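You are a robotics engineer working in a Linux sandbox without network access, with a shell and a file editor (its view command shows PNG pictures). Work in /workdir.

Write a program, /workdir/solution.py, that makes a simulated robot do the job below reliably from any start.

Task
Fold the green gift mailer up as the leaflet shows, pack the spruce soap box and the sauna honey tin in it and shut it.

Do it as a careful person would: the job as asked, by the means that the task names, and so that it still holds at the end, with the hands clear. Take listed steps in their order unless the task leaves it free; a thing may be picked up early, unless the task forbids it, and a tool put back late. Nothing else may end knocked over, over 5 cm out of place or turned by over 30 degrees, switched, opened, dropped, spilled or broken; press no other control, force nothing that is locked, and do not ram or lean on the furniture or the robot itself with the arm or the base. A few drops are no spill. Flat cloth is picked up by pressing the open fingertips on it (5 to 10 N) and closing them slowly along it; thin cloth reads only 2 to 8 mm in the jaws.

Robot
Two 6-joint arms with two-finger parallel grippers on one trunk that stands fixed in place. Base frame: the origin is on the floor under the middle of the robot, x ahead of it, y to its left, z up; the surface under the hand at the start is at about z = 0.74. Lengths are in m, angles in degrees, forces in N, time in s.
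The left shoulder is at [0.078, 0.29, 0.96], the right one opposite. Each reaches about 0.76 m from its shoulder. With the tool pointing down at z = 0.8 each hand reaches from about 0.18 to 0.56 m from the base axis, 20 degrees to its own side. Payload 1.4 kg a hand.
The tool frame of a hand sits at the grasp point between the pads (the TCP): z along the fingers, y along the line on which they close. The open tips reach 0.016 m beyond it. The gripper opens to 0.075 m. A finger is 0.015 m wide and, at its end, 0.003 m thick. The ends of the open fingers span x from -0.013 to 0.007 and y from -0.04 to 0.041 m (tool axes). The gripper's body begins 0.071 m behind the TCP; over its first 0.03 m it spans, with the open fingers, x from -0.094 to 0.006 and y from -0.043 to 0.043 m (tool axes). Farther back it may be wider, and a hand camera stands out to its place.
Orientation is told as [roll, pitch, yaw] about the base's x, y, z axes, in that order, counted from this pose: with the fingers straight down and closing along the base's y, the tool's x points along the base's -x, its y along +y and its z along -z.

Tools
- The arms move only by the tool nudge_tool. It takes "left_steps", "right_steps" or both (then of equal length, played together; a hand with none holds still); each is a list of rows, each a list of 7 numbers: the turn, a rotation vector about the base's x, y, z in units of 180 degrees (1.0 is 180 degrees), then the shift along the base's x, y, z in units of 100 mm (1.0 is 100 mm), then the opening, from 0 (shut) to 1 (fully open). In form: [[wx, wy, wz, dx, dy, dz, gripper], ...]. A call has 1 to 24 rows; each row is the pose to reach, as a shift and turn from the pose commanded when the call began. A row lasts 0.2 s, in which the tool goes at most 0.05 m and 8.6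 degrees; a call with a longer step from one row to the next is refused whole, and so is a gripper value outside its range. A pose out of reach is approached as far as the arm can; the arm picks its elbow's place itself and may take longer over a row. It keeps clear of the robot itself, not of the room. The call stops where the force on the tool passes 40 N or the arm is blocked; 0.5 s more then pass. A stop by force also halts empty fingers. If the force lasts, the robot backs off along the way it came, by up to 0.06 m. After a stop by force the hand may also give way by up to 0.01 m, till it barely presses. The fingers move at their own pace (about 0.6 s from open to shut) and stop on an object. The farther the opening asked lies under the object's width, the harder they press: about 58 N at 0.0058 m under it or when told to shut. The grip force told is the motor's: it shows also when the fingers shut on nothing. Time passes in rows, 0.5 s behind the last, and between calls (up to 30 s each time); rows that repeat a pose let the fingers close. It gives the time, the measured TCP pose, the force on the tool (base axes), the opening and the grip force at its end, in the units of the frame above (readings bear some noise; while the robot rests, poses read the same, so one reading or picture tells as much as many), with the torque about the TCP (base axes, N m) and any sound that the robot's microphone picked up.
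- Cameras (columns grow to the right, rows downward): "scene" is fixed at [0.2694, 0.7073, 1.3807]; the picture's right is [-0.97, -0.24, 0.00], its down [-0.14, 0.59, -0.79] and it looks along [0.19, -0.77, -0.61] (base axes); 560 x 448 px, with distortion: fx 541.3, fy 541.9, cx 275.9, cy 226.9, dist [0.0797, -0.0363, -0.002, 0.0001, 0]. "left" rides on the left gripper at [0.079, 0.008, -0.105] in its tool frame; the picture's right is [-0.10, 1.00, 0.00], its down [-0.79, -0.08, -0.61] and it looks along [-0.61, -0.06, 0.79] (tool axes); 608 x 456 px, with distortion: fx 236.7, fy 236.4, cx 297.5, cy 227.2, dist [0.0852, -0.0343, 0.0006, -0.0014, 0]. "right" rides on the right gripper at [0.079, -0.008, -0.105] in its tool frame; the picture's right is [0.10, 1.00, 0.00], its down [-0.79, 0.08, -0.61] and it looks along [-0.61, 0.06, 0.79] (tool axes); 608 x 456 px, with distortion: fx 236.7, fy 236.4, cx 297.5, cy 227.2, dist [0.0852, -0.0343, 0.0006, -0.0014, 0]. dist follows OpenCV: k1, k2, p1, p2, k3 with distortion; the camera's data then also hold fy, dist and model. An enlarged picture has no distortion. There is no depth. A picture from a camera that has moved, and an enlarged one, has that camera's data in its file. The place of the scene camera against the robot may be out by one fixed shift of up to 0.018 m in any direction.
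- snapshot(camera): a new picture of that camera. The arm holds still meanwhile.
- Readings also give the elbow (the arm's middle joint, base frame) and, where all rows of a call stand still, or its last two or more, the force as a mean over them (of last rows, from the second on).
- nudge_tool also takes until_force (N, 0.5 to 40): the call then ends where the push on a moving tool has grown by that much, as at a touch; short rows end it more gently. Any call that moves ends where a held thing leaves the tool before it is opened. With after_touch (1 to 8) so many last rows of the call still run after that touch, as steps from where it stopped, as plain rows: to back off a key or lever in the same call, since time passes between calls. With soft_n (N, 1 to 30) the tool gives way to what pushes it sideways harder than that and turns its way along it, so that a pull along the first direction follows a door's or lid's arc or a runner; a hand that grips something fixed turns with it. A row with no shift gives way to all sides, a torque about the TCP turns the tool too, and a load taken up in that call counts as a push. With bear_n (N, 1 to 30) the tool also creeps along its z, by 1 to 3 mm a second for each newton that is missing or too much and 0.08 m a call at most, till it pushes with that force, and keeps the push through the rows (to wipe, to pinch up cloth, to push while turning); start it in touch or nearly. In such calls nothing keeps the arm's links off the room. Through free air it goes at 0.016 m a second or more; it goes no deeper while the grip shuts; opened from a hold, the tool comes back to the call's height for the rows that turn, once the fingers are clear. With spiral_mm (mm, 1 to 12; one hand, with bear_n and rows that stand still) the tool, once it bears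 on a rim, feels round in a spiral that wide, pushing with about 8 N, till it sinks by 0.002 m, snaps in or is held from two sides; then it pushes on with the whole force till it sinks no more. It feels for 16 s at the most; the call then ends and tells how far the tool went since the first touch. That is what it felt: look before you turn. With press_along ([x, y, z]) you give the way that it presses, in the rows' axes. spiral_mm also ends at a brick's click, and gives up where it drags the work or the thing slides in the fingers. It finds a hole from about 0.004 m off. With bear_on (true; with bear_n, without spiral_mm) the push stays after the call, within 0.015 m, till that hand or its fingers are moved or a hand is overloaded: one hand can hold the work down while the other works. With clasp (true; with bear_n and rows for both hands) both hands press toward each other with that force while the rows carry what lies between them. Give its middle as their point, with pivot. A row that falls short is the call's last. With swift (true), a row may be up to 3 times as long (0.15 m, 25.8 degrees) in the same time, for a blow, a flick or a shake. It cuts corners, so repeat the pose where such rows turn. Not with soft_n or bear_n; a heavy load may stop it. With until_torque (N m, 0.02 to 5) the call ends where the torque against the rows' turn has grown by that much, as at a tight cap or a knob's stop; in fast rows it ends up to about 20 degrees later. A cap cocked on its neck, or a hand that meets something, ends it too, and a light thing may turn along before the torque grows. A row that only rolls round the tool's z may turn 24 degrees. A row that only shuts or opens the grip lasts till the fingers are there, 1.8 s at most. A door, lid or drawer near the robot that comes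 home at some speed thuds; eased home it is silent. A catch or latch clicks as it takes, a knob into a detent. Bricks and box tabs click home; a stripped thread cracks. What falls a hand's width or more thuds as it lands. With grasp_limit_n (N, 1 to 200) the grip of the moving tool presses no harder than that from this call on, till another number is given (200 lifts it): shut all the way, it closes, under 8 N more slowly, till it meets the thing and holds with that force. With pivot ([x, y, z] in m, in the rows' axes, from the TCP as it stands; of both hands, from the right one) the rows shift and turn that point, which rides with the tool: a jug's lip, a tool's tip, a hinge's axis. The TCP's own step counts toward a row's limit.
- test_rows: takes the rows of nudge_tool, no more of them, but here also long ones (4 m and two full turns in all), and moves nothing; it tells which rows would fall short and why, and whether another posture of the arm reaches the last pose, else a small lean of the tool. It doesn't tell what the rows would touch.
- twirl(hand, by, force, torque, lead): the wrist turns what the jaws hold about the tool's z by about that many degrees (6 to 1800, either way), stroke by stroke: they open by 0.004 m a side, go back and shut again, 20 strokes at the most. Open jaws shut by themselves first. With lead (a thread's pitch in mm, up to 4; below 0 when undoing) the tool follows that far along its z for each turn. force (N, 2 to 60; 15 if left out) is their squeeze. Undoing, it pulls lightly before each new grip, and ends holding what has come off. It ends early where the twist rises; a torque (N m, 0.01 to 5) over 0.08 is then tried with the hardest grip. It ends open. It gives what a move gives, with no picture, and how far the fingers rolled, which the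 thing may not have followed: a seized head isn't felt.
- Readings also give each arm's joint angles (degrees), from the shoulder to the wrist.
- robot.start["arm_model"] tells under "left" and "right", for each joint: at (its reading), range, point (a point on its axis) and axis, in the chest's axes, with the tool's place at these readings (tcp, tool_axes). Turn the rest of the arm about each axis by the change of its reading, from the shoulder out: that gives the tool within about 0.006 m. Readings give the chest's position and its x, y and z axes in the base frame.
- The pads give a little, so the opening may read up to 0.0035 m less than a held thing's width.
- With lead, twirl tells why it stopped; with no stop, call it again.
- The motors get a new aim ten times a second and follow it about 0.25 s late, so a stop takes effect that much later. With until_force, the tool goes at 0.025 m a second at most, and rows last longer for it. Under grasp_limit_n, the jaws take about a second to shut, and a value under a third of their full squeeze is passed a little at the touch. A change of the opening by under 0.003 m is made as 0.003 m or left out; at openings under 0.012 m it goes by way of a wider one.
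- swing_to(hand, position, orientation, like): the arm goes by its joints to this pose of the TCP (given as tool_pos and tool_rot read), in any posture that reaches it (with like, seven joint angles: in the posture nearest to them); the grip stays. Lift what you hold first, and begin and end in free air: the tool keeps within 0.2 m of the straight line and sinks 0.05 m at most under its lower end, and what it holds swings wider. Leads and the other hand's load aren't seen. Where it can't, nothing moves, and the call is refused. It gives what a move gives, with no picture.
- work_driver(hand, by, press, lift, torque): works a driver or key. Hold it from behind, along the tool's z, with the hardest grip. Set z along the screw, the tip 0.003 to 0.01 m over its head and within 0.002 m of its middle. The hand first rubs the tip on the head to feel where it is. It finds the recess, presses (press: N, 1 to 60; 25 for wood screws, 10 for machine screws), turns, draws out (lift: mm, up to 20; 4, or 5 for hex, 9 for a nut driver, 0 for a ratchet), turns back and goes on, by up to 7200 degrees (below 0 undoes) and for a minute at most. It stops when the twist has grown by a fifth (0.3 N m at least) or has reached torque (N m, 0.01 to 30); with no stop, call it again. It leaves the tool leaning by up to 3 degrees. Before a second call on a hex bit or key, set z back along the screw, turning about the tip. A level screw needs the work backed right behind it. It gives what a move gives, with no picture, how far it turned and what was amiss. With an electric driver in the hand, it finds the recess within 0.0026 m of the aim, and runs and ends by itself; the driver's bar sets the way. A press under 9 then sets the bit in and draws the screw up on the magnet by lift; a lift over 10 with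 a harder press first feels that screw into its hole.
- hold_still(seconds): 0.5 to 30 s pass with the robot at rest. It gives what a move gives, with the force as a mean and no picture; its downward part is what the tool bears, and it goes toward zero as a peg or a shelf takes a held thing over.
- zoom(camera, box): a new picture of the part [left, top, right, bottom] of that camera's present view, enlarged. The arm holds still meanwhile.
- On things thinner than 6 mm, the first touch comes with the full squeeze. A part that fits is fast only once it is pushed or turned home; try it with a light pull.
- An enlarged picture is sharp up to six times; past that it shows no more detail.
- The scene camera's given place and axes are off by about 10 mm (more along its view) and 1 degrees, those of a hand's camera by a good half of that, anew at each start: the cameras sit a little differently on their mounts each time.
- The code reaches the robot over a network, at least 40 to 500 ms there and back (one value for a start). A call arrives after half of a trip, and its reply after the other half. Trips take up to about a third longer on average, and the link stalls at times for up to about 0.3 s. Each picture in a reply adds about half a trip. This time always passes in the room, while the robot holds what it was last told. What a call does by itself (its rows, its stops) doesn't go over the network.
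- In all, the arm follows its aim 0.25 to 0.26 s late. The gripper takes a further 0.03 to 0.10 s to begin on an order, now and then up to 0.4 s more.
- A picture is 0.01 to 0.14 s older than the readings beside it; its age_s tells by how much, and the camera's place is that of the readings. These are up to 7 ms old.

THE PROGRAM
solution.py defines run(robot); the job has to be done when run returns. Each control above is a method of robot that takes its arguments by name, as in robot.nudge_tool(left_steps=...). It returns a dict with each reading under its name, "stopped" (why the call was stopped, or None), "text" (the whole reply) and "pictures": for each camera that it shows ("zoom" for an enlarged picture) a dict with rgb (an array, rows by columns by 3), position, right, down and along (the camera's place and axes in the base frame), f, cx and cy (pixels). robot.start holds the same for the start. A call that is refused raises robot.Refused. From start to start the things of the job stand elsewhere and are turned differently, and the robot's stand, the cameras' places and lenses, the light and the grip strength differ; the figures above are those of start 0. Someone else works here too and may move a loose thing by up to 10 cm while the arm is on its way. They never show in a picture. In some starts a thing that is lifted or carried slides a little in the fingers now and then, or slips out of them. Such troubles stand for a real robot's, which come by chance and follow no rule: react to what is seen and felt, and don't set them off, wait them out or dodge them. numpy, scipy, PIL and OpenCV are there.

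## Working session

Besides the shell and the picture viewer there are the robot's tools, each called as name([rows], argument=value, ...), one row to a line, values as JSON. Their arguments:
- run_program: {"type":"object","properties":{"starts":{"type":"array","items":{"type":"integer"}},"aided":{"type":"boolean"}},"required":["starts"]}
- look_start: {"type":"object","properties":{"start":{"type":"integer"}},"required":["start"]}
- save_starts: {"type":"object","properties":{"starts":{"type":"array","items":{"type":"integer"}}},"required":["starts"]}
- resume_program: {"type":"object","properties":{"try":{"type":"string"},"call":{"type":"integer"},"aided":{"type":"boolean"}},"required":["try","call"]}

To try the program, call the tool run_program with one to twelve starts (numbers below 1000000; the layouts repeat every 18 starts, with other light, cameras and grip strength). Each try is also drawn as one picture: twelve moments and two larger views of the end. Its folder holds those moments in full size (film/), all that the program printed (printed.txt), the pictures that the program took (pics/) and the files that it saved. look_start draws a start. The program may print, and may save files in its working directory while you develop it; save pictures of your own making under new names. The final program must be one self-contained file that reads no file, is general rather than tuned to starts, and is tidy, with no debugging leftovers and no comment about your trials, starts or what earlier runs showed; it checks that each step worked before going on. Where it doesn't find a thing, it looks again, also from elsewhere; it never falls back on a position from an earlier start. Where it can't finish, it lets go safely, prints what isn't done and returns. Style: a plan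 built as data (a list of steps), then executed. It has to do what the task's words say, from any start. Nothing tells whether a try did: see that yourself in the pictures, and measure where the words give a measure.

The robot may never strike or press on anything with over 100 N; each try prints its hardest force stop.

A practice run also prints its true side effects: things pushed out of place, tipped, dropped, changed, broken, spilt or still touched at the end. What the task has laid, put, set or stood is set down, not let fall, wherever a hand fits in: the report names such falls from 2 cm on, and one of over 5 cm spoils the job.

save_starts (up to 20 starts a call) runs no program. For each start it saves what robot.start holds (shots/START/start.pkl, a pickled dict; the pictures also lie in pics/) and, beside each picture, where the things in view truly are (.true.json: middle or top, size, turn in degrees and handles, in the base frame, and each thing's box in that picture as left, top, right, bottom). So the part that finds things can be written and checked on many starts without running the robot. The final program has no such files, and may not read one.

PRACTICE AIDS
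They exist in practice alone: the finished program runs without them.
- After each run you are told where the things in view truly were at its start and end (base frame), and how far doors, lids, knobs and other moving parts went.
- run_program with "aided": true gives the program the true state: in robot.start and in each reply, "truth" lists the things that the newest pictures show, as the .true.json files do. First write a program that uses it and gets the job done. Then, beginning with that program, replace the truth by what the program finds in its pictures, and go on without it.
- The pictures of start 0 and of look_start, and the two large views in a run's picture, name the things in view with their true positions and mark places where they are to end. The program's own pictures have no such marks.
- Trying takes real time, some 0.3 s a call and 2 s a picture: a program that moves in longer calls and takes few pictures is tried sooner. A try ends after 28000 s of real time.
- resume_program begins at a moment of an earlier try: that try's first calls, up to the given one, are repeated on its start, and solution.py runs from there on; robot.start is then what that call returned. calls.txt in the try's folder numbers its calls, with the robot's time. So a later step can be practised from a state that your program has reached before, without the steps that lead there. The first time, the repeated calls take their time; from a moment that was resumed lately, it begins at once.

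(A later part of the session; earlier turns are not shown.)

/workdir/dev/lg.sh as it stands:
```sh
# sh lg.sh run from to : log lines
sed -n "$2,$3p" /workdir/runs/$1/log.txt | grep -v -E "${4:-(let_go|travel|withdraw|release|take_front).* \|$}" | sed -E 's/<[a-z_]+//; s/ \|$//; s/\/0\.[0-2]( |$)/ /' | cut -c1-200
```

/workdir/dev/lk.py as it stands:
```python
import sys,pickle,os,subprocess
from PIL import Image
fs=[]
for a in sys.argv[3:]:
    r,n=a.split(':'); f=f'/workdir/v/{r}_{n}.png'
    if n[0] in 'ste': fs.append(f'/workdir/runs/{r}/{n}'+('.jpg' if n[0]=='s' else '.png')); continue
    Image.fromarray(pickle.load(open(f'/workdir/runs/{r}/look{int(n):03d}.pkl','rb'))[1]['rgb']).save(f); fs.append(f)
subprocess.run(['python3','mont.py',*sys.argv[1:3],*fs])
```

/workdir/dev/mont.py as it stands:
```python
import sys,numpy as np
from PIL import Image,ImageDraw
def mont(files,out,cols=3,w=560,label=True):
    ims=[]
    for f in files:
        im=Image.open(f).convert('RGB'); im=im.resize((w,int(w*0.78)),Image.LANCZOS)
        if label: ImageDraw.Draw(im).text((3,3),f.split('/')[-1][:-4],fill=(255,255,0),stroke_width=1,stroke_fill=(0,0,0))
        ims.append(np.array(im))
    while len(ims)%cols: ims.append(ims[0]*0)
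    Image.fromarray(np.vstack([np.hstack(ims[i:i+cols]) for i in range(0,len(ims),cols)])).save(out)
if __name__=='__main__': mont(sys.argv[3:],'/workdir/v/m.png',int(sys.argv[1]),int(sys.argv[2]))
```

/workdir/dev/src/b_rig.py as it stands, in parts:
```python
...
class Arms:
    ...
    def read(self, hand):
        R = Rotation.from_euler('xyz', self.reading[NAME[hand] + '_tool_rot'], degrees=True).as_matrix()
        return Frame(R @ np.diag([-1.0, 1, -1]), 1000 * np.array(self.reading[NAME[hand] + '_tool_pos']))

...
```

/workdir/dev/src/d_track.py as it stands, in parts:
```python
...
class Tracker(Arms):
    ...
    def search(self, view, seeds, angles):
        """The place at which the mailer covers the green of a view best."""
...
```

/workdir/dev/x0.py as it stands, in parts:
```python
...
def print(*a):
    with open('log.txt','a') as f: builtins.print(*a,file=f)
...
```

```bash
cd /workdir/dev && sed -n 236,325p src/g_job.py
```

```text
            return Pose(mirror * (vec(56, 85, height) + radius * heading(angle + 90) + behind * heading(angle)), R)

        lead = ((-50, 118, 104), (-50, 105, 108), (-30, 90, 115), (-10, 72, 119), (20, 48, 122)) if back else (
            (-50, 100, 112), (-30, 84, 117), (0, 60, 123), (20, 44, 123))
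        lead = [at(angle).but(point=mirror * (u, v, height)) for angle, u, v in lead]
        if back:
            self.travel(hand, lead[0].but((0, 60 * hand, 45)), 110)
        self.approach(hand, lead[0].but(35 * UP), 0 if back else 110, {'back': 5, name: 10}, [{name: -25}, {name: -8}])
        self.must(hand, lead[0])
        self.must(hand, *lead[1:], *[at(a).but(push=-mirror * heading(a)) for a in (50, 75, 100, 120, 140, 152, 162)])
        short = np.linalg.norm(self.miss(hand))
        self.must(hand, *([at(140, 6), at(110, 6), at(85, 6), at(65, 8)] if back else [at(135, 5, 36)]))
        self.withdraw(hand, 70)
        self.angles[name] = 84
        self.look(hand, {'back': 4})
        self.check(short < 16 and not self.stands_out(name, -42, -20, 0), f'the {name} has not come round')

    def square_back(self):
        """Draws the back wall upright by its left ear, so that the side wall can pass the ear."""
        self.hold_front(RIGHT)

        def at(angle, opening):
            ear = folded({'back': angle, 'left back ear': 87})['left back ear']
            return Pose(ear((82, 117, 1.5)), attitude(FRONTWARD, (FRONTWARD, angle - 54), (OUTWARD, 10)), opening)

        pose = at(self.angles['back'], 36)
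        self.approach(LEFT, pose.but(-55 * pose.R[:, 2]), 100, {'back': 6})
        self.must(LEFT, at(self.angles['back'], 36))
        self.must(LEFT, *[at(self.angles['back'], opening) for opening in (20, 8, 0, 0)])
        self.check(self.width(LEFT) > 0.8, 'the back ear is not in the jaws')
        self.must(LEFT, at(86, 0), at(92, 0), at(96, 0), at(96, 0))
        self.must(LEFT, at(93, 0), at(93, 15), at(93, 36))
        self.withdraw(LEFT, 60)
        self.angles['back'] = 90
        self.look(LEFT, {'back': 6})
        self.check(self.angles['back'] > 82, 'the back wall leans back')

    # ------------------------------------------------------------ side walls
    def lift_inner(self, hand):
        """Tips the inner wall up by its edge, so that it stays a little off the table."""
        side, way = NAME[hand], hand * V
        hinge, R = vec(-27, hand * 152, 1.5), leaning(hand, FRONTWARD, (FRONTWARD, 16), (OUTWARD, 9))
        self.approach(hand, Pose((-27, hand * 236, 30), R, 46, way), 100)
        for _ in range(3):
            first = max(0.0, self.angles[side + ' top'] + self.angles[side + ' outer'])
            if first > 12:
                return
            height = polar(hinge, way, first, 66.5)[2]
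            below = R[:, 2] * (0, 1, 1) * (height + 0.5) / -R[2, 2]

            def at(angle):
                return Pose(polar(hinge, way, first + angle, 66.5) + below, R, 46, way, corner=7)

            self.must(hand, at(0).but(10 * way + 15 * UP))
            self.lift_edge(hand, at, way, (1, 2, 4, 8, 14, *np.linspace(22, 66 - first, 6)),
                           *[at(a - first) for a in (52, 38, 26)], at(23 - first).but(18 * way))
            self.angles[side + ' top'] = 18
            self.look(hand, {side + ' top': 15, side + ' outer': 2}, guesses=[{side + ' top': 0}])
        self.check(self.angles[side + ' top'] + self.angles[side + ' outer'] > 12, f'the {side} flap stays flat')

    def stand_outer(self, hand):
        """Slides the shut fingers in under the flap and pushes the outer wall upright."""
        side, way, hinge = NAME[hand], hand * V, vec(-15, hand * 88.2, 1.5)

        def at(angle, radius, lean=48, force=0, above=0):
            R = leaning(hand, FRONTWARD, (FRONTWARD, 20 - max(0, radius - 90) / 4), (OUTWARD, lean))
            return Pose(polar(hinge, way, angle, radius, 3 * min(1, angle / 10)) + above * UP, R,
                        push=force * cos(angle) * (0.4 * (angle > 0) * UP - way))

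        self.must(hand, at(0, 150, 30, above=30), at(0, 145, above=16))
        above = 7 + self.settle(hand, at(0, 140, above=9))[2]
        self.must(hand, at(0, 100, above=above), at(0, 75, above=above), at(0, 65, force=2, above=above - 1), step=12)
        self.must(hand, at(12, 62, force=3), at(18, 60, force=3), at(26, 58, force=2))
        self.must(hand, *[at(a, 53, lean, 2) for a, lean in ((40, 45), (55, 40), (70, 35), (82, 32), (90, 30))])
        self.check(np.linalg.norm(self.miss(hand)) < 25, f'the {side} outer wall does not come up')
        self.angles.update({side + ' outer': 90, side + ' top': 20, side + ' front ear': 90, side + ' back ear': 90})

    def roll_over(self, hand):
        """Bends the inner wall over the ears, and takes both walls between the jaws."""
        way = hand * V

        def at(inward, height, opening, lean=28, inward_push=0, down_push=0, u=-28, frontward=20):
            return Pose((u, hand * (88.2 - inward), height),
                        leaning(hand, FRONTWARD, (FRONTWARD, frontward), (OUTWARD, lean)), opening, -way,
                        down_push * (U / 4 - UP) - inward_push * way, corner=7)

        for _ in range(3):
            self.must(hand, at(-4.5, 54, 0, inward_push=4))
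            felt = (self.tip(hand) - self.pose[hand].point) @ way
            self.work = self.work @ Frame(t=felt * way)
```

```bash
cd /workdir/dev && grep -n "== ckpt" ../runs/094_start28/log.txt | cut -c1-150; sh lg.sh 094_start28 165 262
```

```text
9:== ckpt 0 call 8 t=6.3 find the mailer and the tray | 305,-172,0,-27,0
70:== ckpt 2 call 80 t=76.3 slide the blank there | 378,-120,1,-30,0
103:== ckpt 3 call 118 t=123.8 raise the front wall | B=26 F=47 lo=0 L=0 ro=1 390,-110,1,-23,0
118:== ckpt 4 call 134 t=149.3 fold the back wall up | B=86 F=47 lbe=-26 lo=0 L=0 rbe=-26 ro=1 390,-110,1,-23,0
137:== ckpt 5 call 155 t=174.3 fold the front wall up | B=86 F=85 lbe=-26 lfe=-17 lo=0 L=0 rbe=-26 rfe=-17 ro=1 394,-111,0,-24,0
156:== ckpt 7 call 175 t=199.5 turn the right back ear in | B=76 F=90 lbe=-26 lfe=-17 lo=0 L=0 rbe=86 rfe=-17 ro=1 412,-131,1,-13,0
164:== ckpt 8 call 184 t=211.3 turn the right front ear in | B=76 F=90 lbe=-26 lfe=-17 lo=0 L=0 rbe=86 rfe=89 ro=1 412,-131,1,-13,0
181:== ckpt 9 call 203 t=235.8 turn the left back ear in | B=72 F=90 lbe=78 lfe=-17 lo=0 L=0 rbe=86 rfe=89 ro=1 412,-131,1,-13,0
189:== ckpt 10 call 212 t=247.5 turn the left front ear in | B=72 F=90 lbe=78 lfe=89 lo=0 L=0 rbe=86 rfe=89 ro=1 412,-131,1,-13,0
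185 release l -68,39,26 e-8,1,-3 F3,-2,-2 g40 | F=84
189  look r 0.67 d0,1,0 W403,-123,-13 B=74/76
192 take_front r -56,-39,28 e-1,-1,-2 F0,-1,1 g2/60.2 | F=90
193 hold_front r -58,-42,22 e-3,-4,-5 F-2,-3,28 g2/60.1
196  look l 0.80 d3,1,4 W401,-123,-13 B=72/76 lbe=-20/-24
198 fold_ear l 115,103,18 e-3,-1,-2 F-6,1,2 g0/40.7
199 fold_ear l 42,51,21 e0,1,1 F-4,2,3 g0/40.6 | B=72 lbe=153
200 fold_ear l 30,107,20 e0,1,0 F-3,1,3 g0/40.3 | lbe=78
202  look l 0.82 d-1,2,-3 W401,-125,-12 B=68/70
== ckpt 9 call 203 t=235.8 turn the left back ear in | B=72 F=90 lbe=78 lfe=-17 lo=0 L=0 rbe=86 rfe=89 ro=1 412,-131,1,-13,0
205  look l 0.87 d-2,3,1 W402,-128,-12 B=68/70 lfe=-21/-17
207 fold_ear l -106,111,23 e-6,-1,-1 F-1,0,1 g0/40.5
208 fold_ear l -41,48,25 e0,-2,1 F-4,2,1 g0/40.8 | lfe=168
209 fold_ear l -28,63,23 e-1,0,-1 F4,-1,0 g0/39.9 | lfe=148
210 withdraw l -16,109,75 e4,-1,-1 F-1,0,-2 g0/40.4 | lfe=89
211  look l 0.87 d-1,0,0 W402,-129,-13 B=68/70
== ckpt 10 call 212 t=247.5 turn the left front ear in | B=72 F=90 lbe=78 lfe=89 lo=0 L=0 rbe=86 rfe=89 ro=1 412,-131,1,-13,0
214  look l 0.88 d2,-3,1 W401,-126,-13 B=66/70
216 square_back l 36,86,41 e-1,0,1 F-5,3,1 g36 | B=66
217 square_back l 36,91,38 e0,4,-2 F-7,1,0 g4/60.1 | lbe=86
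218 square_back l 18,96,28 e-2,9,2 F0,-3,13 g4/60.5 | B=90 M(415,-127,2,-11,2)
219 square_back l 20,86,28 e-1,0,0 F-4,3,2 g36 | B=86 lbe=78
221  look l 0.93 d2,-4,-2 W404,-123,-10 B=82/86
Trouble in the step "set the back wall square": the back wall leans back.
226 release r -67,-40,24 e-7,-2,-3 F3,0,-2 g40 | F=85
231  look r 0.69 d1,-5,0 W404,-118,-10 B=81/86
234 take_front r -54,-36,29 e1,2,-1 F-2,-1,1 g2/59.5 | B=83 F=90
235 hold_front r -55,-39,25 e0,-1,-3 F-2,-1,26 g2/60.5
237  look l 0.82 d-1,3,1 W406,-120,-10 B=79/83
239 square_back l 30,84,39 e2,-2,4 F-4,2,0 g36 | B=78
240 square_back l 30,87,39 e2,0,3 F-2,0,4 g4/60.2 | lbe=89
241 square_back l 20,87,32 e0,0,6 F0,-3,14 g4/59.5 | B=93
242 square_back l 20,85,28 e-1,-1,0 F-3,3,0 g36 | B=86 lbe=78
244  look l 0.92 d1,1,-1 W405,-120,-10 B=82/86
Trouble in the step "set the back wall square": the back wall leans back.
249 release r -66,-39,26 e-6,-1,-2 F2,0,-2 g40 | F=85
254  look r 0.73 d1,-2,0 W404,-118,-10 B=82/86
257 take_front r -55,-38,29 e0,0,-1 F1,0,1 g2/60.0 | F=90
258 hold_front r -56,-40,26 e-1,-2,-3 F-3,-4,26 g2/60.1
260  look l 0.94 d-2,0,1 W406,-118,-9 B=80/84
262 square_back l 28,86,35 e1,0,1 F-3,1,2 g36 | B=78
263 square_back l 28,86,35 e0,-1,0 F-3,-2,6 g5/46.4 | lbe=91 lw=-3 L=-2
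264 square_back l 19,87,30 e-1,0,4 F0,-4,10 g5/46.2 | B=93
265 square_back l 20,86,28 e-1,-1,0 F-3,2,1 g36 | B=86 lbe=78
267  look l 0.93 d3,1,-2 W405,-118,-8 B=82/86
Trouble in the step "set the back wall square": the back wall leans back.
272 release r -67,-40,27 e-7,-2,-3 F2,0,-2 g40 | F=85
277  look r 0.71 d2,-1,0 W403,-117,-8 B=81/86
280 take_front r -56,-39,28 e-1,-1,-2 F-2,-1,1 g2/60.2 | F=90 M(412,-126,1,-9,0)
281 hold_front r -57,-41,25 e-2,-3,-3 F-3,-3,28 g2/59.8
283  look l 0.83 d0,0,1 W404,-117,-8 B=80/84
285 square_back l 25,88,35 e-2,1,0 F-2,3,1 g36 | B=79
286 square_back l 27,88,35 e0,1,0 F-4,0,4 g5/54.9 | lbe=89
287 square_back l 18,88,29 e-1,2,3 F-1,-5,12 g5/53.6 | B=93
288 square_back l 19,86,28 e-1,-1,0 F-4,3,1 g36 | B=86 lbe=78
290  look l 0.94 d2,0,-2 W403,-117,-7 B=82/86
Trouble in the step "set the back wall square": the back wall leans back.
295 release r -67,-40,25 e-7,-2,-3 F2,0,-2 g40 | F=85
FAILED 11 set the back wall square
```

```bash
cd /workdir/dev && sed -n 325,345p src/g_job.py; grep -n "== ckpt" ../runs/094_start33/log.txt | cut -c1-150 | tail -7; sh lg.sh 094_start33 150 235
```

```text
            self.work = self.work @ Frame(t=felt * way)
            if felt > -2:
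                break
        self.check(felt > -2, f'the {NAME[hand]} outer wall is not to be felt')
        self.must(hand, at(-8, 56, 0), at(-7, 66, 15, 34), at(-6, 74, 26, 38), at(-3, 73, 26, 38, 1.5))
        lift = -0.7 * np.clip((self.tip(hand) - self.pose[hand].point) @ (UP - 1.2 * way), -6, 6)
        for inward, height, *push in ((0, 69.5, 4, 3), (3, 66, 6.5, 6.5), (6, 62.5, 6.5, 7)):
            self.must(hand, at(inward, height + lift, 26, 38, *push), step=3)
        for inward, height, *push in ((9, 60, 3, 6), (13, 57, 2, 5), (20, 53, 2, 4), (26, 46, 2, 3)):
            self.must(hand, at(inward, height + lift / 2, 34, 28, *push))
            self.check(np.linalg.norm(self.miss(hand)) < 24, 'the finger has stuck on the wall')
        for lean, depth, u, frontward in ((25, 30, -22, 23), (18, 36, -18, 26), (10, 40, -15, 28)):
            inward = 10 + depth * sin(lean)
            self.must(hand, at(inward, 63 - depth * cos(lean), (inward + 1.5) / cos(lean), lean, 0, 0, u, frontward))

    def seat_tabs(self, hand):
        """Squeezes the two walls together and strokes them down, then presses on their top."""
        def at(opening, height=30, push=0):
            return Pose((-15, hand * (89.7 - max(opening, 9.5) / 2), height),
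                        leaning(hand, FRONTWARD, (FRONTWARD, 28)), opening, push=-push * UP, corner=7)

75:== ckpt 4 call 82 t=93.8 fold the back wall up | B=87 F=47 lbe=-32 lo=-0 L=2 rbe=-32 ro=0 383,-88,1,-21,0
95:== ckpt 5 call 104 t=117.8 fold the front wall up | B=87 F=88 lbe=-32 lfe=-29 lo=-0 L=2 rbe=-32 rfe=-29 ro=0 387,-89,0,-22,0
114:== ckpt 7 call 124 t=141.5 turn the right back ear in | B=79 F=90 lbe=-32 lfe=-29 lo=-0 L=2 rbe=86 rfe=-29 ro=0 406,-92,1,-12,0
122:== ckpt 8 call 133 t=152.7 turn the right front ear in | B=79 F=90 lbe=-32 lfe=-29 lo=-0 L=2 rbe=86 rfe=86 ro=0 406,-92,1,-12,0
139:== ckpt 9 call 152 t=175.1 turn the left back ear in | B=72 F=90 lbe=81 lfe=-29 lo=-0 L=0 rbe=86 rfe=86 ro=0 406,-92,1,-12,0
147:== ckpt 10 call 161 t=186.2 turn the left front ear in | B=72 F=90 lbe=81 lfe=88 lo=-0 L=0 rbe=86 rfe=86 ro=0 406,-92,1,-12,0
156:== ckpt 11 call 171 t=197.5 set the back wall square | B=88 F=90 lbe=80 lfe=88 lo=-0 L=0 rbe=86 rfe=86 ro=0 406,-92,1,-12,0
165 square_back l 34,88,40 e0,2,1 F-5,3,0 g36 | B=69
166 square_back l 37,89,39 e3,2,0 F-4,-1,3 g4/53.0 | lbe=87
167 square_back l 21,90,30 e1,4,4 F3,-4,7 g4/52.6 | B=93
168 square_back l 21,86,29 e0,-1,1 F-3,1,1 g36 | B=88 lbe=80
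170  look l 0.88 d-1,-3,1 W402,-100,-14 B=85/88
== ckpt 11 call 171 t=197.5 set the back wall square | B=88 F=90 lbe=80 lfe=88 lo=-0 L=0 rbe=86 rfe=86 ro=0 406,-92,1,-12,0
bench 400,-115,-13 tray 468,218,6
173 hold_front r -53,-37,31 e2,1,1 F0,1,-3 g2/53.1 | M(408,-105,1,-12,0)
174 hold_front r -55,-41,27 e0,-3,-3 F-2,0,21 g2/52.6
176  look l 0.91 d-1,-2,-1 W404,-113,-13
178 lift_inner l -27,229,15 e0,1,1 F-3,1,2 g46 
179 touch_down l -28,226,0 e-1,1,-1 F-5,1,4 g46 
180 touch_down l -28,226,0 e-1,1,1 F-5,1,4 g46 
181 touch_down l -28,226,-1 e-1,1,2 F-5,1,9 g46 
182 lift_edge l -28,213,0 e-1,-5,4 F-2,8,6 g47/3.0
183 lift_edge l -30,213,-2 e-3,-5,2 F1,10,22 g46/3.1
184 lift_edge l -28,232,24 e-1,1,-1 F3,0,-1 g46 | li=9 lt=10
185  look l 0.92 d3,2,0 W402,-114,-12 lt=20/10 lo=-2/0
187 stand_outer l -15,236,16 e0,2,-2 F0,0,1 g0/40.6
188 settle l -17,229,9 e-2,1,-1 F3,1,-2 g0/41.0
189 settle l -11,229,11 e2,1,-1 F-1,0,0 g0/40.4
190 settle l -15,228,10 e1,1,-1 F3,2,-2 g0/41.0
191 stand_outer l -18,151,10 e-3,-2,2 F0,2,0 g0/40.9 | li=21 lo=14 lt=25
192 stand_outer l -17,139,27 e-2,-2,2 F3,2,-3 g0/40.7 | li=12 lo=33 lt=16
193 stand_outer l -15,93,54 e0,2,0 F-2,2,-1 g0/40.8 | B=83 lbe=89 li=9 lo=90 lt=10
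194 roll_over l -27,90,56 e1,-3,2 F6,4,-3 g0/41.0
195 roll_over l -28,92,56 e0,-1,2 F-1,6,-2 g0/40.6
196 roll_over l -29,92,71 e-1,1,-2 F3,2,0 g26 | lt=13
197 roll_over l -29,89,71 e-1,1,-1 F0,5,4 g26 | li=12 lt=22
198 roll_over l -29,84,67 e-1,-1,-2 F-3,7,9 g26 | lbe=93 lfe=98 li=14 lt=48
199 roll_over l -28,79,63 e0,-3,-1 F-3,4,5 g26/0.9 | lt=77
200 roll_over l -25,73,61 e3,-6,0 F0,0,2 g34/0.8 | lbe=91 lfe=91 li=18 lt=82
201 roll_over l -26,73,59 e2,-2,0 F-1,1,6 g34/0.9 | lt=86
202 roll_over l -25,65,55 e3,-3,1 F-2,1,4 g34/0.4 | li=21 lt=89
203 roll_over l -25,62,48 e3,0,1 F-2,4,6 g34/2.2 | li=33
204 roll_over l -22,69,36 e0,3,0 F-3,4,6 g26/1.7 | li=59 lt=92
   ! stopped in row 2 (left hand): the held thing left the tool; the commanded pose is now the measured one []
206 roll_over l -20,70,28 e-2,3,-1 F-3,3,3 g23/1.9 | B=85 li=66
207 roll_over l -20,74,26 e-5,2,2 F-7,6,11 g20/19.6 | lt=96
208 seat_tabs l -17,80,23 e-2,4,-1 F-3,5,0 g24/3.3 | li=63
209 seat_tabs l -17,88,27 e-2,3,-3 F5,-3,-5 g9/35.5 | li=112 lt=68
210 seat_tabs l -17,88,27 e-2,3,-3 F5,-4,-4 g9/35.8
211 seat_tabs l -18,88,24 e-3,3,-6 F3,-1,7 g9/35.2
212 seat_tabs l -19,88,22 e-4,3,-7 F-5,4,14 g9/35.4
213 seat_tabs l -19,88,21 e-4,4,-5 F-5,2,22 g9/35.3
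214 seat_tabs l -20,89,19 e-5,4,-3 F-5,3,28 g9/35.6
215 seat_tabs l -16,85,18 e-1,0,-1 F1,-1,-2 g30/0.4 | li=92 lt=72
216 withdraw l -35,82,86 e3,-3,-1 F3,-1,0 g30 | lbe=82 lfe=87 li=63 lo=52 lt=53
Trouble in the step "roll the left side over its ears": the left tabs have not clicked home.
220 release r -66,-42,27 e-6,-4,-3 F3,1,-2 g40 | F=87
227  look r 0.79 d0,-4,0 W402,-114,-12 B=83/nan
230 take_front r -54,-38,30 e1,0,0 F-1,0,3 g2/52.8 | F=89
231 hold_front r -54,-41,27 e1,-3,-3 F-1,-1,23 g2/52.9
233  look l 0.88 d-5,-2,1 W405,-113,-13
235 stand_outer l -20,237,15 e-5,4,-2 F-2,-1,1 g0/40.6
236 settle l -20,229,11 e-5,1,1 F3,1,-1 g0/40.6
237 settle l -16,228,11 e-4,0,1 F-4,0,2 g0/41.2
238 stand_outer l -23,149,10 e-8,-4,3 F1,0,1 g0/41.3
239 stand_outer l -22,137,30 e-7,-5,5 F1,1,-4 g0/41.1
240 stand_outer l -18,93,54 e-3,2,0 F-2,1,-1 g0/40.6 | B=82 lbe=89 lfe=89 lo=87
241 roll_over l -33,88,57 e-5,-5,3 F5,3,-2 g0/41.4 | lo=90
242 roll_over l -34,92,57 e-6,-1,3 F-3,6,0 g0/40.6
243 roll_over l -35,91,73 e-7,0,0 F0,0,-1 g26/0.5 | lbe=86 lo=72
244 roll_over l -35,86,70 e-7,-2,1 F0,1,2 g26/0.7 | lo=76
245 roll_over l -36,83,62 e-8,-2,-3 F-4,3,5 g26/1.2 | lbe=89
246 roll_over l -35,79,59 e-7,-3,-4 F-3,2,4 g26/0.8 | li=90 lo=82 lt=36
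247 roll_over l -33,76,59 e-5,-3,-1 F0,1,2 g34/1.3 | li=80 lo=78 lt=39
248 roll_over l -34,73,57 e-6,-2,0 F-3,1,6 g34/1.2 | lbe=93
249 roll_over l -34,68,52 e-6,0,-1 F-1,2,3 g25/0.7 | B=85 li=114 lo=90 lt=26
250 roll_over l -33,65,44 e-5,2,-2 F-2,2,3 g34/1.1 | lbe=89 li=89 lo=86 lt=50
251 roll_over l -29,69,34 e-7,4,-2 F0,1,3 g25/1.9 | li=97 lo=88 lt=60
252 roll_over l -27,71,27 e-9,4,-2 F-5,3,3 g22/1.2 | lt=64
253 roll_over l -25,75,23 e-10,4,-1 F-1,1,2 g19/1.4 | li=100 lt=67
254 seat_tabs l -22,80,23 e-7,3,-1 F-3,3,-1 g26/1.4 | li=98 lt=62
```

```bash
cd /workdir/dev && for d in ../runs/094_* ../runs/091_*; do echo "$(basename $d) $(grep -E '== ckpt (4|7|9|11) ' $d/log.txt | sed -E 's/.*\| //; s/ (F|lfe|lo|L|rfe|ro|T|lw|rw|lt|li|rt|ri)=[-0-9]+//g; s/ [-0-9,]+$//' | tr '\n' ';') stuck=$(grep -c 'stuck on the wall' $d/log.txt)"; done
```

```text
094_start18 B=90 lbe=-36 rbe=-36;B=80 lbe=-36 rbe=84;B=76 lbe=86 rbe=84;B=91 lbe=85 rbe=84; stuck=0
094_start20 B=91 lbe=-37 rbe=-37;B=80 lbe=-37 rbe=85;B=77 lbe=85 rbe=85;B=90 lbe=85 rbe=85; stuck=0
094_start21 B=89 lbe=-34 rbe=-34;B=79 lbe=-34 rbe=84;B=74 lbe=82 rbe=84;B=90 lbe=82 rbe=84; stuck=1
094_start24 B=88 lbe=-34 rbe=-34;B=79 lbe=-34 rbe=86;B=74 lbe=83 rbe=86;B=89 lbe=83 rbe=86; stuck=0
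094_start26 B=88 lbe=-31 rbe=-31;B=78 lbe=-31 rbe=86;B=73 lbe=84 rbe=86;B=88 lbe=84 rbe=86; stuck=0
094_start28 B=86 lbe=-26 rbe=-26;B=76 lbe=-26 rbe=86;B=72 lbe=78 rbe=86; stuck=0
094_start29 B=88 lbe=-34 rbe=-34;B=79 lbe=-34 rbe=85;B=72 lbe=84 rbe=85;B=89 lbe=84 rbe=85; stuck=0
094_start30 B=86 lbe=-28 rbe=-28;B=78 lbe=-28 rbe=86;B=71 lbe=81 rbe=86;B=87 lbe=81 rbe=86; stuck=1
094_start33 B=87 lbe=-32 rbe=-32;B=79 lbe=-32 rbe=86;B=72 lbe=81 rbe=86;B=88 lbe=80 rbe=86; stuck=0
094_start35 B=89 lbe=-35 rbe=-35;B=80 lbe=-35 rbe=83;B=72 lbe=83 rbe=83;B=88 lbe=83 rbe=83; stuck=1
091_start0 B=88 lbe=-33 rbe=-33;B=79 lbe=-33 rbe=84;B=74 lbe=85 rbe=84;B=89 lbe=84 rbe=84; stuck=0
091_start13 B=90 lbe=-37 rbe=-37;B=80 lbe=-37 rbe=84;B=75 lbe=82 rbe=84;B=90 lbe=82 rbe=84; stuck=0
091_start16 B=86 lbe=-27 rbe=-27;B=77 lbe=-27 rbe=89;B=73 lbe=85 rbe=89;B=87 lbe=84 rbe=89; stuck=0
091_start19 B=91 lbe=-36 rbe=-36;B=80 lbe=-36 rbe=85;B=75 lbe=84 rbe=85;B=86 lbe=85 rbe=85; stuck=0
091_start21 B=89 lbe=-34 rbe=-34;B=79 lbe=-34 rbe=86;B=73 lbe=82 rbe=86;B=90 lbe=82 rbe=86; stuck=0
091_start22 B=86 lbe=-27 rbe=-27;B=77 lbe=-27 rbe=85;B=73 lbe=84 rbe=85;B=86 lbe=84 rbe=85; stuck=0
091_start23 B=90 lbe=-36 rbe=-36;B=80 lbe=-36 rbe=86;B=76 lbe=78 rbe=86;B=88 lbe=77 rbe=86; stuck=0
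091_start25 B=87 lbe=-31 rbe=-31;B=78 lbe=-31 rbe=83;B=73 lbe=83 rbe=83;B=88 lbe=83 rbe=83; stuck=0
091_start26 B=86 lbe=-29 rbe=-29;B=78 lbe=-29 rbe=87;B=72 lbe=84 rbe=87;B=87 lbe=83 rbe=87; stuck=0
091_start27 B=85 lbe=-24 rbe=-24;B=76 lbe=-24 rbe=85;B=70 lbe=84 rbe=85;B=86 lbe=83 rbe=85; stuck=0
```

```bash
cd /workdir/dev && ls ../runs/094_start33/t*.png; python3 lk.py 2 640 094_start33:t216 094_start33:t221 094_start33:227 094_start33:233; sh lg.sh 094_start33 236 262; echo; sh lg.sh 094_start26 1 400 | grep -A22 -m1 "stand_outer l -1.,9.,5"
```

```text
../runs/094_start33/t216.png
../runs/094_start33/t221.png
../runs/094_start33/t263.png
../runs/094_start33/t268.png
../runs/094_start33/t309.png
../runs/094_start33/t314.png
../runs/094_start33/t358.png
../runs/094_start33/t363.png
255 seat_tabs l -21,89,25 e-6,4,-5 F5,-3,-7 g9/31.4 | li=114 lo=90 lt=66
256 seat_tabs l -21,89,25 e-6,4,-5 F5,-3,-8 g9/31.9
257 seat_tabs l -22,88,23 e-7,3,-7 F1,0,3 g9/31.5
258 seat_tabs l -23,89,21 e-8,4,-8 F1,0,11 g9/31.4
259 seat_tabs l -24,88,19 e-9,3,-7 F-2,1,22 g9/31.1
260 seat_tabs l -23,89,18 e-8,4,-4 F-8,3,27 g9/32.0
261 seat_tabs l -25,89,15 e-10,4,-3 F-5,2,28 g9/31.4
262 seat_tabs l -19,84,15 e-4,-1,0 F3,-2,-2 g30/0.5 | li=102 lt=62
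263 withdraw l -49,85,76 e-1,0,0 F2,-2,-1 g30 | B=83 lbe=84 li=69 lo=61 lt=37
Trouble in the step "roll the left side over its ears": the left tabs have not clicked home.
265 let_go l -48,89,79 e-5,2,-1 F3,-2,-1 g38 | lbe=81 lfe=87 li=67 lo=52
267 release r -65,-40,28 e-5,-2,-1 F3,1,-2 g40 | M(411,-109,0,-12,0)
272  look r 0.85 d1,-4,0 W404,-114,-13 B=82/nan
276 hold_front r -56,-41,27 e-1,-3,-2 F-2,-3,24 g2/53.0
278  look l 0.92 d-1,1,1 W404,-115,-14
280 stand_outer l -20,237,14 e-5,3,-3 F-4,-1,2 g0/40.4
281 settle l -21,230,11 e-6,1,0 F2,2,-1 g0/40.0
282 settle l -15,228,11 e-4,1,0 F-4,-1,2 g0/39.6
283 stand_outer l -22,150,11 e-7,-3,3 F2,0,0 g0/40.6
284 stand_outer l -21,137,29 e-6,-5,5 F3,0,-2 g0/40.5

218 stand_outer l -15,95,53 e0,3,-2 F0,2,-2 g0/37.8 | lbe=90 li=18 lo=90 lt=5
219 roll_over l -27,91,55 e1,-1,1 F4,4,-3 g0/37.5 | B=86
220 roll_over l -29,92,71 e-1,1,-2 F-4,3,1 g26 
221 roll_over l -30,89,70 e-2,1,-2 F-2,5,6 g26 | li=24 lt=15
222 roll_over l -31,85,67 e-3,0,-1 F-2,8,9 g26 | lbe=94 lfe=96 li=26 lt=36
223 roll_over l -29,79,64 e-1,-4,-1 F0,2,7 g26/1.1 | lt=67
224 roll_over l -27,74,62 e1,-6,1 F0,-2,2 g34/1.3 | lbe=90 lfe=90 li=32 lt=69
225 roll_over l -28,74,57 e0,-2,-1 F-3,2,5 g34/0.7 | lt=78
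226 roll_over l -28,67,54 e0,-1,0 F-1,1,4 g34/0.3 | lt=84
227 roll_over l -27,63,47 e1,1,0 F-3,4,6 g34/1.3 | lt=92
228 roll_over l -25,70,36 e-3,4,0 F-4,5,6 g25/2.3 | li=53 lt=99
229 roll_over l -23,71,28 e-5,4,0 F-2,4,6 g22/3.1 | li=60
230 roll_over l -23,74,26 e-8,2,2 F-6,5,13 g21/19.1
231 seat_tabs l -19,81,23 e-4,4,-1 F-5,4,-2 g26/2.3 | li=58 M(411,-99,1,-14,0)
232 seat_tabs l -18,89,26 e-3,4,-4 F4,-3,-4 g9/49.9 | li=111 lt=69
233 seat_tabs l -18,90,26 e-3,5,-4 F4,-2,-5 g9/12.0
234 seat_tabs l -20,89,24 e-5,4,-6 F0,1,2 g9/11.9
235 seat_tabs l -21,89,22 e-6,4,-7 F0,1,13 g9/12.9 | li=109 lt=71
   SOUND click, click
236 seat_tabs l -21,89,19 e-6,4,-7 F-1,2,19 g9/13.7 | li=100 lt=81
237 seat_tabs l -16,86,19 e-1,1,0 F1,-1,-3 g30 
== ckpt 13 call 238 t=296.8 roll the left side over its ears | B=86 F=92 lbe=90 lfe=90 li=100 lo=90 lt=81 rbe=86 rfe=88 ro=-0 411,-99,1,-14,0
bench 396,-95,-9 tray 312,176,48
```

View /workdir/v/m.png

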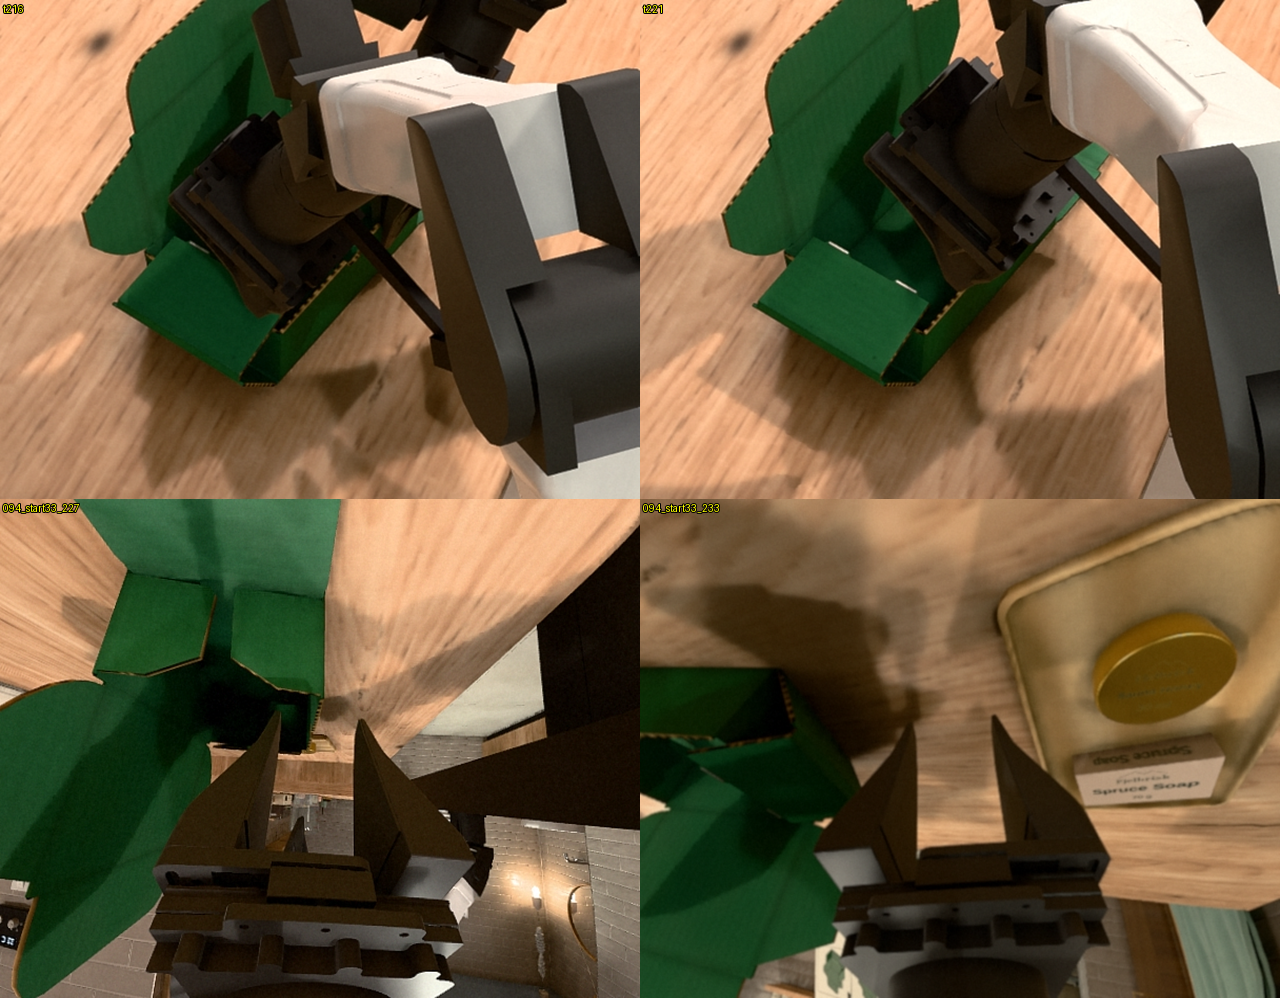

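```bash
cd /workdir/dev && python3 - <<'P'
import glob,re
for d in sorted(glob.glob('../runs/08[45]_*')+glob.glob('../runs/09[14]_*')):
    L=open(d+'/log.txt').read().split('\n'); out=[];cur=[]
    for l in L:
        if ' seat_tabs' in l[:16]:
            m=re.search(r'F(\S+) g(\d+)/([\d.]+)',l); cur.append(f'{m[2]}/{float(m[3]):.0f}' if len(cur)<3 else m[1].split(',')[2])
        elif 'SOUND' in l and cur: cur.append('*'*l.count('click'))
        elif cur and not l.startswith('   '): out.append(' '.join(cur[1:-1])); cur=[]
    print(d[8:],' || '.join(out))
P
cat src/b_rig.py
```

```text
084_start1 9/56 9/14 6 14 ** 16 || 9/55 9/14 1 12 ** 20
084_start10 8/60 9/15 7 13 ** 16 || 8/60 9/15 2 15 ** 16
084_start15 9/53 9/13 4 11 ** 10 || 9/53 9/13 3 9 ** 16
084_start16 9/51 9/13 3 13 ** 18 || 9/50 9/12 2 9 ** 16
084_start2 8/56 9/14 3 10 ** 14 || 8/56 9/15 5 12 ** 13
084_start3 8/44 9/14 4 14 ** 15 || 9/56 9/14 3 9 ** 13
084_start4 8/56 9/14 7 14 ** 16 || 8/44 9/14 -2 10 ** 15
084_start5 9/50 9/12 2 12 ** 20 || 9/50 9/13 3 12 ** 20
084_start6 9/55 9/13 8 14 ** 18 || 9/58 9/15 -1 11 ** 16
084_start7 9/53 9/13 5 ** 14 || 9/53 9/13 1 12 ** 12
085_start0 9/57 9/14 4 13 ** 13 || 8/56 9/15 0 13 ** 14
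085_start11 9/54 9/13 5 14 ** 13 || 8/54 9/13 1 12 ** 13
085_start12 9/56 9/13 6 ** 13 || 9/55 9/13 0 11 ** 15
085_start13 8/60 9/14 7 16 ** 18
085_start16 9/51 9/12 3 13 ** 17 || 9/51 9/12 1 7 14 ** 11
085_start2 8/55 9/14 5 ** 14 || 8/57 9/14 -4 13 ** 13
085_start22 
085_start27 
085_start32 9/53 9/13 3 ** 12 || 9/56 9/14 0 12 ** 12
085_start6 9/58 9/14 6 14 ** 18 || 9/54 9/14 3 12 ** 17
091_start0 9/58 9/14 5 12 ** 13 || 9/58 9/14 -2 10 ** 14
091_start13 8/58 9/14 4 15 ** 18 || 8/58 9/15 0 12 ** 18
091_start16 9/51 9/12 2 12 ** 13 || 9/51 9/13 0 7 ** 16
091_start19 8/56 9/14 6 15 ** 17 || 9/56 9/14 0 11 ** 15
091_start21 8/56 9/14 6 16 ** 17 || 8/55 9/14 4 11 ** 16
091_start22 9/37 9/38 9 15 20 27 28 || 8/56 9/14 2 14 18 ** 15 || 8/56 9/14 -1 11 ** 14
091_start23 9/50 9/12 3 13 ** 17 || 8/48 9/12 6 8 ** 17
091_start25 9/53 9/13 3 13 ** 21 || 9/50 9/13 -2 10 17 ** 14
091_start26 9/50 9/13 2 13 ** 19 || 9/50 9/12 0 10 ** 19
091_start27 8/54 9/13 4 12 18 ** 16 || 9/53 9/13 -2 12 ** 16
094_start18 9/58 9/14 4 13 ** 17 || 8/55 9/15 -1 9 ** 16
094_start20 9/46 9/14 7 ** 14 || 8/57 9/14 5 9 ** 14
094_start21 8/55 9/13 4 13 ** 16 || 8/56 9/14 0 7 ** 14
094_start24 9/58 9/14 4 15 ** 17 || 9/57 9/14 0 9 ** 18
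094_start26 9/50 9/12 2 13 ** 19 || 9/50 9/13 3 11 ** 19
094_start28 
094_start29 8/50 9/13 4 11 ** 12 || 8/54 9/13 4 11 ** 12
094_start30 9/55 9/13 2 13 ** 21 || 9/55 9/13 0 10 ** 21
094_start33 9/36 9/36 7 14 22 28 || 9/31 9/32 3 11 22 27 28 || 8/53 9/14 2 13 13 14 15 || 8/53 9/13 1 13 19 13 14
094_start35 8/55 9/13 7 ** 12 || 8/55 9/14 3 10 ** 14


# ---------------------------------------------------------------- moving
class Trouble(Exception):
    """A step did not go as it should."""


class Pose:
    """A fingertip at a point, with tool axes R. With finger (a direction) it is the pad on that side,
    else the middle between the pads; push is the force that it is to bring to bear."""

    def __init__(self, point, R, opening=0.0, finger=None, push=None, corner=0.0):
        self.point, self.R, self.opening, self.finger = np.asarray(point, float), R, opening, finger
        self.push, self.corner = push, corner

    def but(self, shift=(0, 0, 0), **changes):
        other = Pose(self.point + shift, self.R, self.opening, self.finger, self.push, self.corner)
        other.__dict__.update(changes)
        return other

    def moved(self, frame):
        return self.but(point=frame(self.point), R=frame.R @ self.R)

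    @property
    def tip(self):
        side = 0 if self.finger is None else np.sign(self.R[:, 1] @ self.finger)
        return vec(self.corner, side * self.opening / 2, 16)

    @property
    def tool(self):
        return Frame(self.R, self.point - self.R @ self.tip)


class Arms:
    """Moves the hands through poses that are given in the axes of self.work."""

    def __init__(self, robot):
        self.robot, self.reading = robot, robot.start
        self.work = Frame()
        self.aim = {h: self.read(h) for h in NAME}
        self.opening = {h: min(75.0, self.width(h)) for h in NAME}
        self.pose, self.adrift, self.clicks = {}, set(), 0
        self.lead = {h: np.zeros(6) for h in NAME}

    def read(self, hand):
        R = Rotation.from_euler('xyz', self.reading[NAME[hand] + '_tool_rot'], degrees=True).as_matrix()
        return Frame(R @ np.diag([-1.0, 1, -1]), 1000 * np.array(self.reading[NAME[hand] + '_tool_pos']))

    def width(self, hand):
        return 1000 * self.reading[NAME[hand] + '_grip_width']

    def grip(self, hand):
        return self.reading[NAME[hand] + '_grip_force']

    def force(self, hand):
        return self.work.R.T @ self.reading[NAME[hand] + '_ft_force']

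    def as_read(self, hand, tool):
        return tool

    def as_true(self, hand, tool):
        return tool

    def tool(self, hand):
        """Where the tool is, in the work's axes."""
        return self.work.inv @ self.as_true(hand, self.read(hand))

    def tip(self, hand):
        return self.tool(hand)(self.pose[hand].tip)

    def miss(self, hand):
        """How far the fingertip is from its point; under load it gives way by more than the readings show."""
        tip = self.pose[hand].tip
        lag = self.work.R.T @ (self.aim[hand](tip) - self.read(hand)(tip))
        return self.pose[hand].point - self.tip(hand) + 0.4 * lag

    def command(self, hand, pose, before):
        """What to ask of the arm, coming from the command before, so that it gets to a pose."""
        tool = self.as_read(hand, self.work @ pose.tool)
        if pose.push is not None:
            tool = loaded(hand, tool, tool(pose.tip), self.work.R @ pose.push)
        tool = within_reach(hand, tool, pose.tip)
        q, q_before = joints(hand, tool), joints(hand, before)
        if q is None or q_before is None:
            return tool
        self.lead[hand] = np.clip(2 * self.lead[hand] + q - q_before, -DRAG, DRAG)
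        return arm_at(hand, q + self.lead[hand])[0]

    def move(self, paths, step=40.0, swing=8.0, carrying=False, **options):
        """Plays {hand: poses} together; tells whether they were played to their end. Card that slides out
        of the jaws stops a call too: unless the hand is carrying, the rest is then played on."""
        count = max(map(len, paths.values()))
        goals = {}
        for hand, poses in paths.items():
            goals[hand], before = [], self.aim[hand]
            for pose in poses:
                before = self.command(hand, pose, before)
                goals[hand].append((before, pose.opening))
            goals[hand] += goals[hand][-1:] * (count - len(poses))
            self.pose[hand] = poses[-1]
        held = {hand: [(self.aim[hand], self.opening[hand])] * count for hand in NAME}
        done = stops = 0
        while done < count:
            rows = self.rows({hand: path[done:] for hand, path in goals.items()}, step, swing)[:24]
            if self.play(rows, options):
                done += sum(ends for _, ends in rows)
                continue
            stops += 1
            slid = re.search(r'row (\d+).*held thing', self.reading['stopped'] or '')
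            if carrying or not slid or stops > 4:
                return False
            done += sum(ends for _, ends in rows[:int(slid[1]) - 1])
            goals = {**held, **goals}
        return True

    def rows(self, goals, step, swing):
        """Short rows from the present commands through goals, each with whether it ends at one."""
        rows, now = [], {hand: (self.aim[hand], self.opening[hand]) for hand in goals}
        for goal in (dict(zip(goals, at_once)) for at_once in zip(*goals.values())):
            legs = {h: (goal[h][0].t - now[h][0].t, turn_of(goal[h][0].R @ now[h][0].R.T)) for h in goal}
            count = max(1, *(int(np.ceil(max(np.linalg.norm(d) / step, np.linalg.norm(w) / swing)))
                             for d, w in legs.values()))
            for k in np.arange(1, count + 1) / count:
                rows.append(({h: (Frame(turn(w, k) @ now[h][0].R, now[h][0].t + k * d),
                                  now[h][1] + k * (goal[h][1] - now[h][1])) for h, (d, w) in legs.items()}, k == 1))
            now = goal
        return rows

    def play(self, rows, options):
        steps = {NAME[h] + '_steps': [[*map(float, turn_of(row[h][0].R @ self.aim[h].R.T) / 180),
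                                       *map(float, (row[h][0].t - self.aim[h].t) / 100),
                                       float(np.clip(row[h][1] / 75, 0, 1))] for row, _ in rows]
                 for h in rows[0][0]}
        self.reading = self.robot.nudge_tool(**steps, **options)
        for hand, (tool, opening) in rows[-1][0].items():
            self.aim[hand], self.opening[hand] = tool, opening
        self.clicks += str(self.reading.get('heard')).count('click')
        short = any('reach' in key for key in self.reading)
        for hand in NAME if self.reading['stopped'] else rows[0][0] if short else ():
            self.aim[hand] = self.read(hand)
            self.adrift.add(hand)
        return not (self.reading['stopped'] or short)

    def go(self, hand, *poses, **options):
        return self.move({hand: list(poses)}, **options)

    def here(self, hand):
        tool = self.work.inv @ self.as_true(hand, self.aim[hand])
        return Pose(tool(vec(0, 0, 16)), tool.R, self.opening[hand])

    def travel(self, hand, pose, height):
        """Up to a height, across, and down to a pose."""
        way = [p.but(UP * max(0, height - p.point[2]), push=None) for p in (self.here(hand), pose)]
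        if hand in self.adrift and self.go(hand, *way):
            self.aim[hand] = arm_at(hand, joints(hand, self.read(hand)) + self.lead[hand])[0]
            self.adrift.discard(hand)
            way = []
        return self.go(hand, *way, pose)
```

```bash
cd /workdir/dev && sh lg.sh 094_start33 263 339 | grep -E "seat_tabs|roll_over" | cut -c1-110 | tail -46
```

```text
286 roll_over l -33,88,56 e-5,-5,2 F5,3,-3 g0/39.5
287 roll_over l -34,92,56 e-6,-1,2 F-2,6,-1 g0/39.7
288 roll_over l -34,91,73 e-6,0,0 F1,2,0 g26/0.6 | lbe=85 lo=72 lt=35
289 roll_over l -35,87,69 e-7,-2,-1 F-2,1,1 g26 | lo=76
290 roll_over l -35,83,63 e-7,-2,-3 F0,2,4 g26/0.4 | li=75 lo=78 lt=43
291 roll_over l -35,78,61 e-7,-4,-2 F0,1,5 g26/1.7 | lbe=96 li=89 lo=84 lt=33
292 roll_over l -32,75,60 e-4,-4,0 F0,-1,2 g34/1.6 | lbe=92 li=80 lo=80 lt=38
293 roll_over l -33,73,58 e-5,-2,1 F-4,2,6 g34/1.3 | lbe=94
294 roll_over l -33,66,55 e-5,-2,2 F-4,2,7 g34/2.3 | B=84 lbe=108 li=84 lo=88 lt=36
295 roll_over l -31,65,44 e-3,2,-2 F-2,3,3 g34/0.8 | lbe=89 li=90 lt=48
296 roll_over l -28,70,34 e-6,4,-2 F-2,4,3 g26/1.7 | li=96 lt=60
297 roll_over l -27,71,27 e-9,4,-1 F-3,2,3 g22/1.5 | li=99 lt=63
299 roll_over l -22,75,21 e-7,4,-2 F-4,4,2 g19/0.8 | li=102 lt=66
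300 seat_tabs l -20,80,23 e-5,3,-1 F-3,4,0 g26/1.7 | li=98 lo=90 lt=61
301 seat_tabs l -18,89,25 e-3,4,-5 F5,-3,-7 g8/53.1 | li=115 lt=65
302 seat_tabs l -19,88,25 e-4,3,-5 F4,-2,-6 g9/13.5
303 seat_tabs l -20,88,23 e-5,3,-7 F-2,3,2 g9/14.0
304 seat_tabs l -21,89,21 e-6,4,-8 F-3,2,13 g9/13.3
305 seat_tabs l -21,88,17 e-6,3,-9 F-1,2,13 g9/10.3 | li=109 lt=71
306 seat_tabs l -21,89,13 e-6,4,-9 F-1,0,14 g10/11.4
307 seat_tabs l -21,88,9 e-6,3,-9 F-1,2,15 g9/11.2
308 seat_tabs l -16,85,9 e-1,0,0 F1,0,-2 g30 | li=102 lt=63
335 roll_over l -33,88,57 e-5,-5,3 F5,3,-2 g0/36.7 | lo=90
336 roll_over l -34,92,58 e-6,-1,4 F-2,8,0 g0/36.9
337 roll_over l -34,91,75 e-6,0,2 F1,1,0 g26 | B=80 lbe=85 lo=73
338 roll_over l -35,86,69 e-7,-2,1 F-3,2,2 g26 | lo=76
339 roll_over l -36,82,62 e-8,-3,-3 F1,2,4 g26/1.5 | lbe=87 li=85 lo=80
340 roll_over l -35,79,60 e-7,-3,-1 F-4,3,7 g26/4.1 | lbe=93 lo=82
341 roll_over l -33,75,60 e-5,-4,0 F0,-1,1 g34/1.1 | li=80 lo=80 lt=38
342 roll_over l -34,73,58 e-6,-2,1 F-4,1,7 g34/1.7
343 roll_over l -34,66,55 e-6,-2,3 F-5,4,7 g34/2.6 | B=84 lbe=107 li=85 lo=88 lt=35
344 roll_over l -34,62,52 e-6,0,7 F-3,7,15 g35/5.8 | lbe=111 lfe=96 li=90 lo=91 lt=32
346 roll_over l -27,69,33 e-5,3,-3 F-2,2,4 g28/1.7 | lbe=89 lfe=89 li=95 lo=88 lt=58
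347 roll_over l -24,71,26 e-6,4,-3 F-3,2,2 g22/1.4 | li=102 lt=61
348 roll_over l -23,75,22 e-8,4,-2 F0,1,2 g19/1.8 | li=104 lt=64
349 seat_tabs l -20,81,23 e-5,4,-1 F-1,1,0 g26/1.0 | li=100 lt=60
350 seat_tabs l -19,88,25 e-4,3,-5 F6,-2,-9 g8/53.4 | li=115 lo=90 lt=65
351 seat_tabs l -19,89,25 e-4,4,-5 F5,-3,-8 g9/13.1 | F=91
352 seat_tabs l -21,88,23 e-6,3,-7 F-1,2,1 g9/13.1
353 seat_tabs l -21,89,21 e-6,4,-8 F-1,1,13 g9/13.3
354 seat_tabs l -22,88,19 e-7,3,-7 F-2,2,19 g9/14.6 | li=110 lt=70
355 seat_tabs l -21,88,12 e-6,3,-10 F-2,2,13 g9/10.2
356 seat_tabs l -20,87,8 e-5,3,-10 F-1,1,14 g10/10.7 | lt=72
357 seat_tabs l -16,86,7 e-1,1,-1 F0,1,-2 g30 | li=107
```

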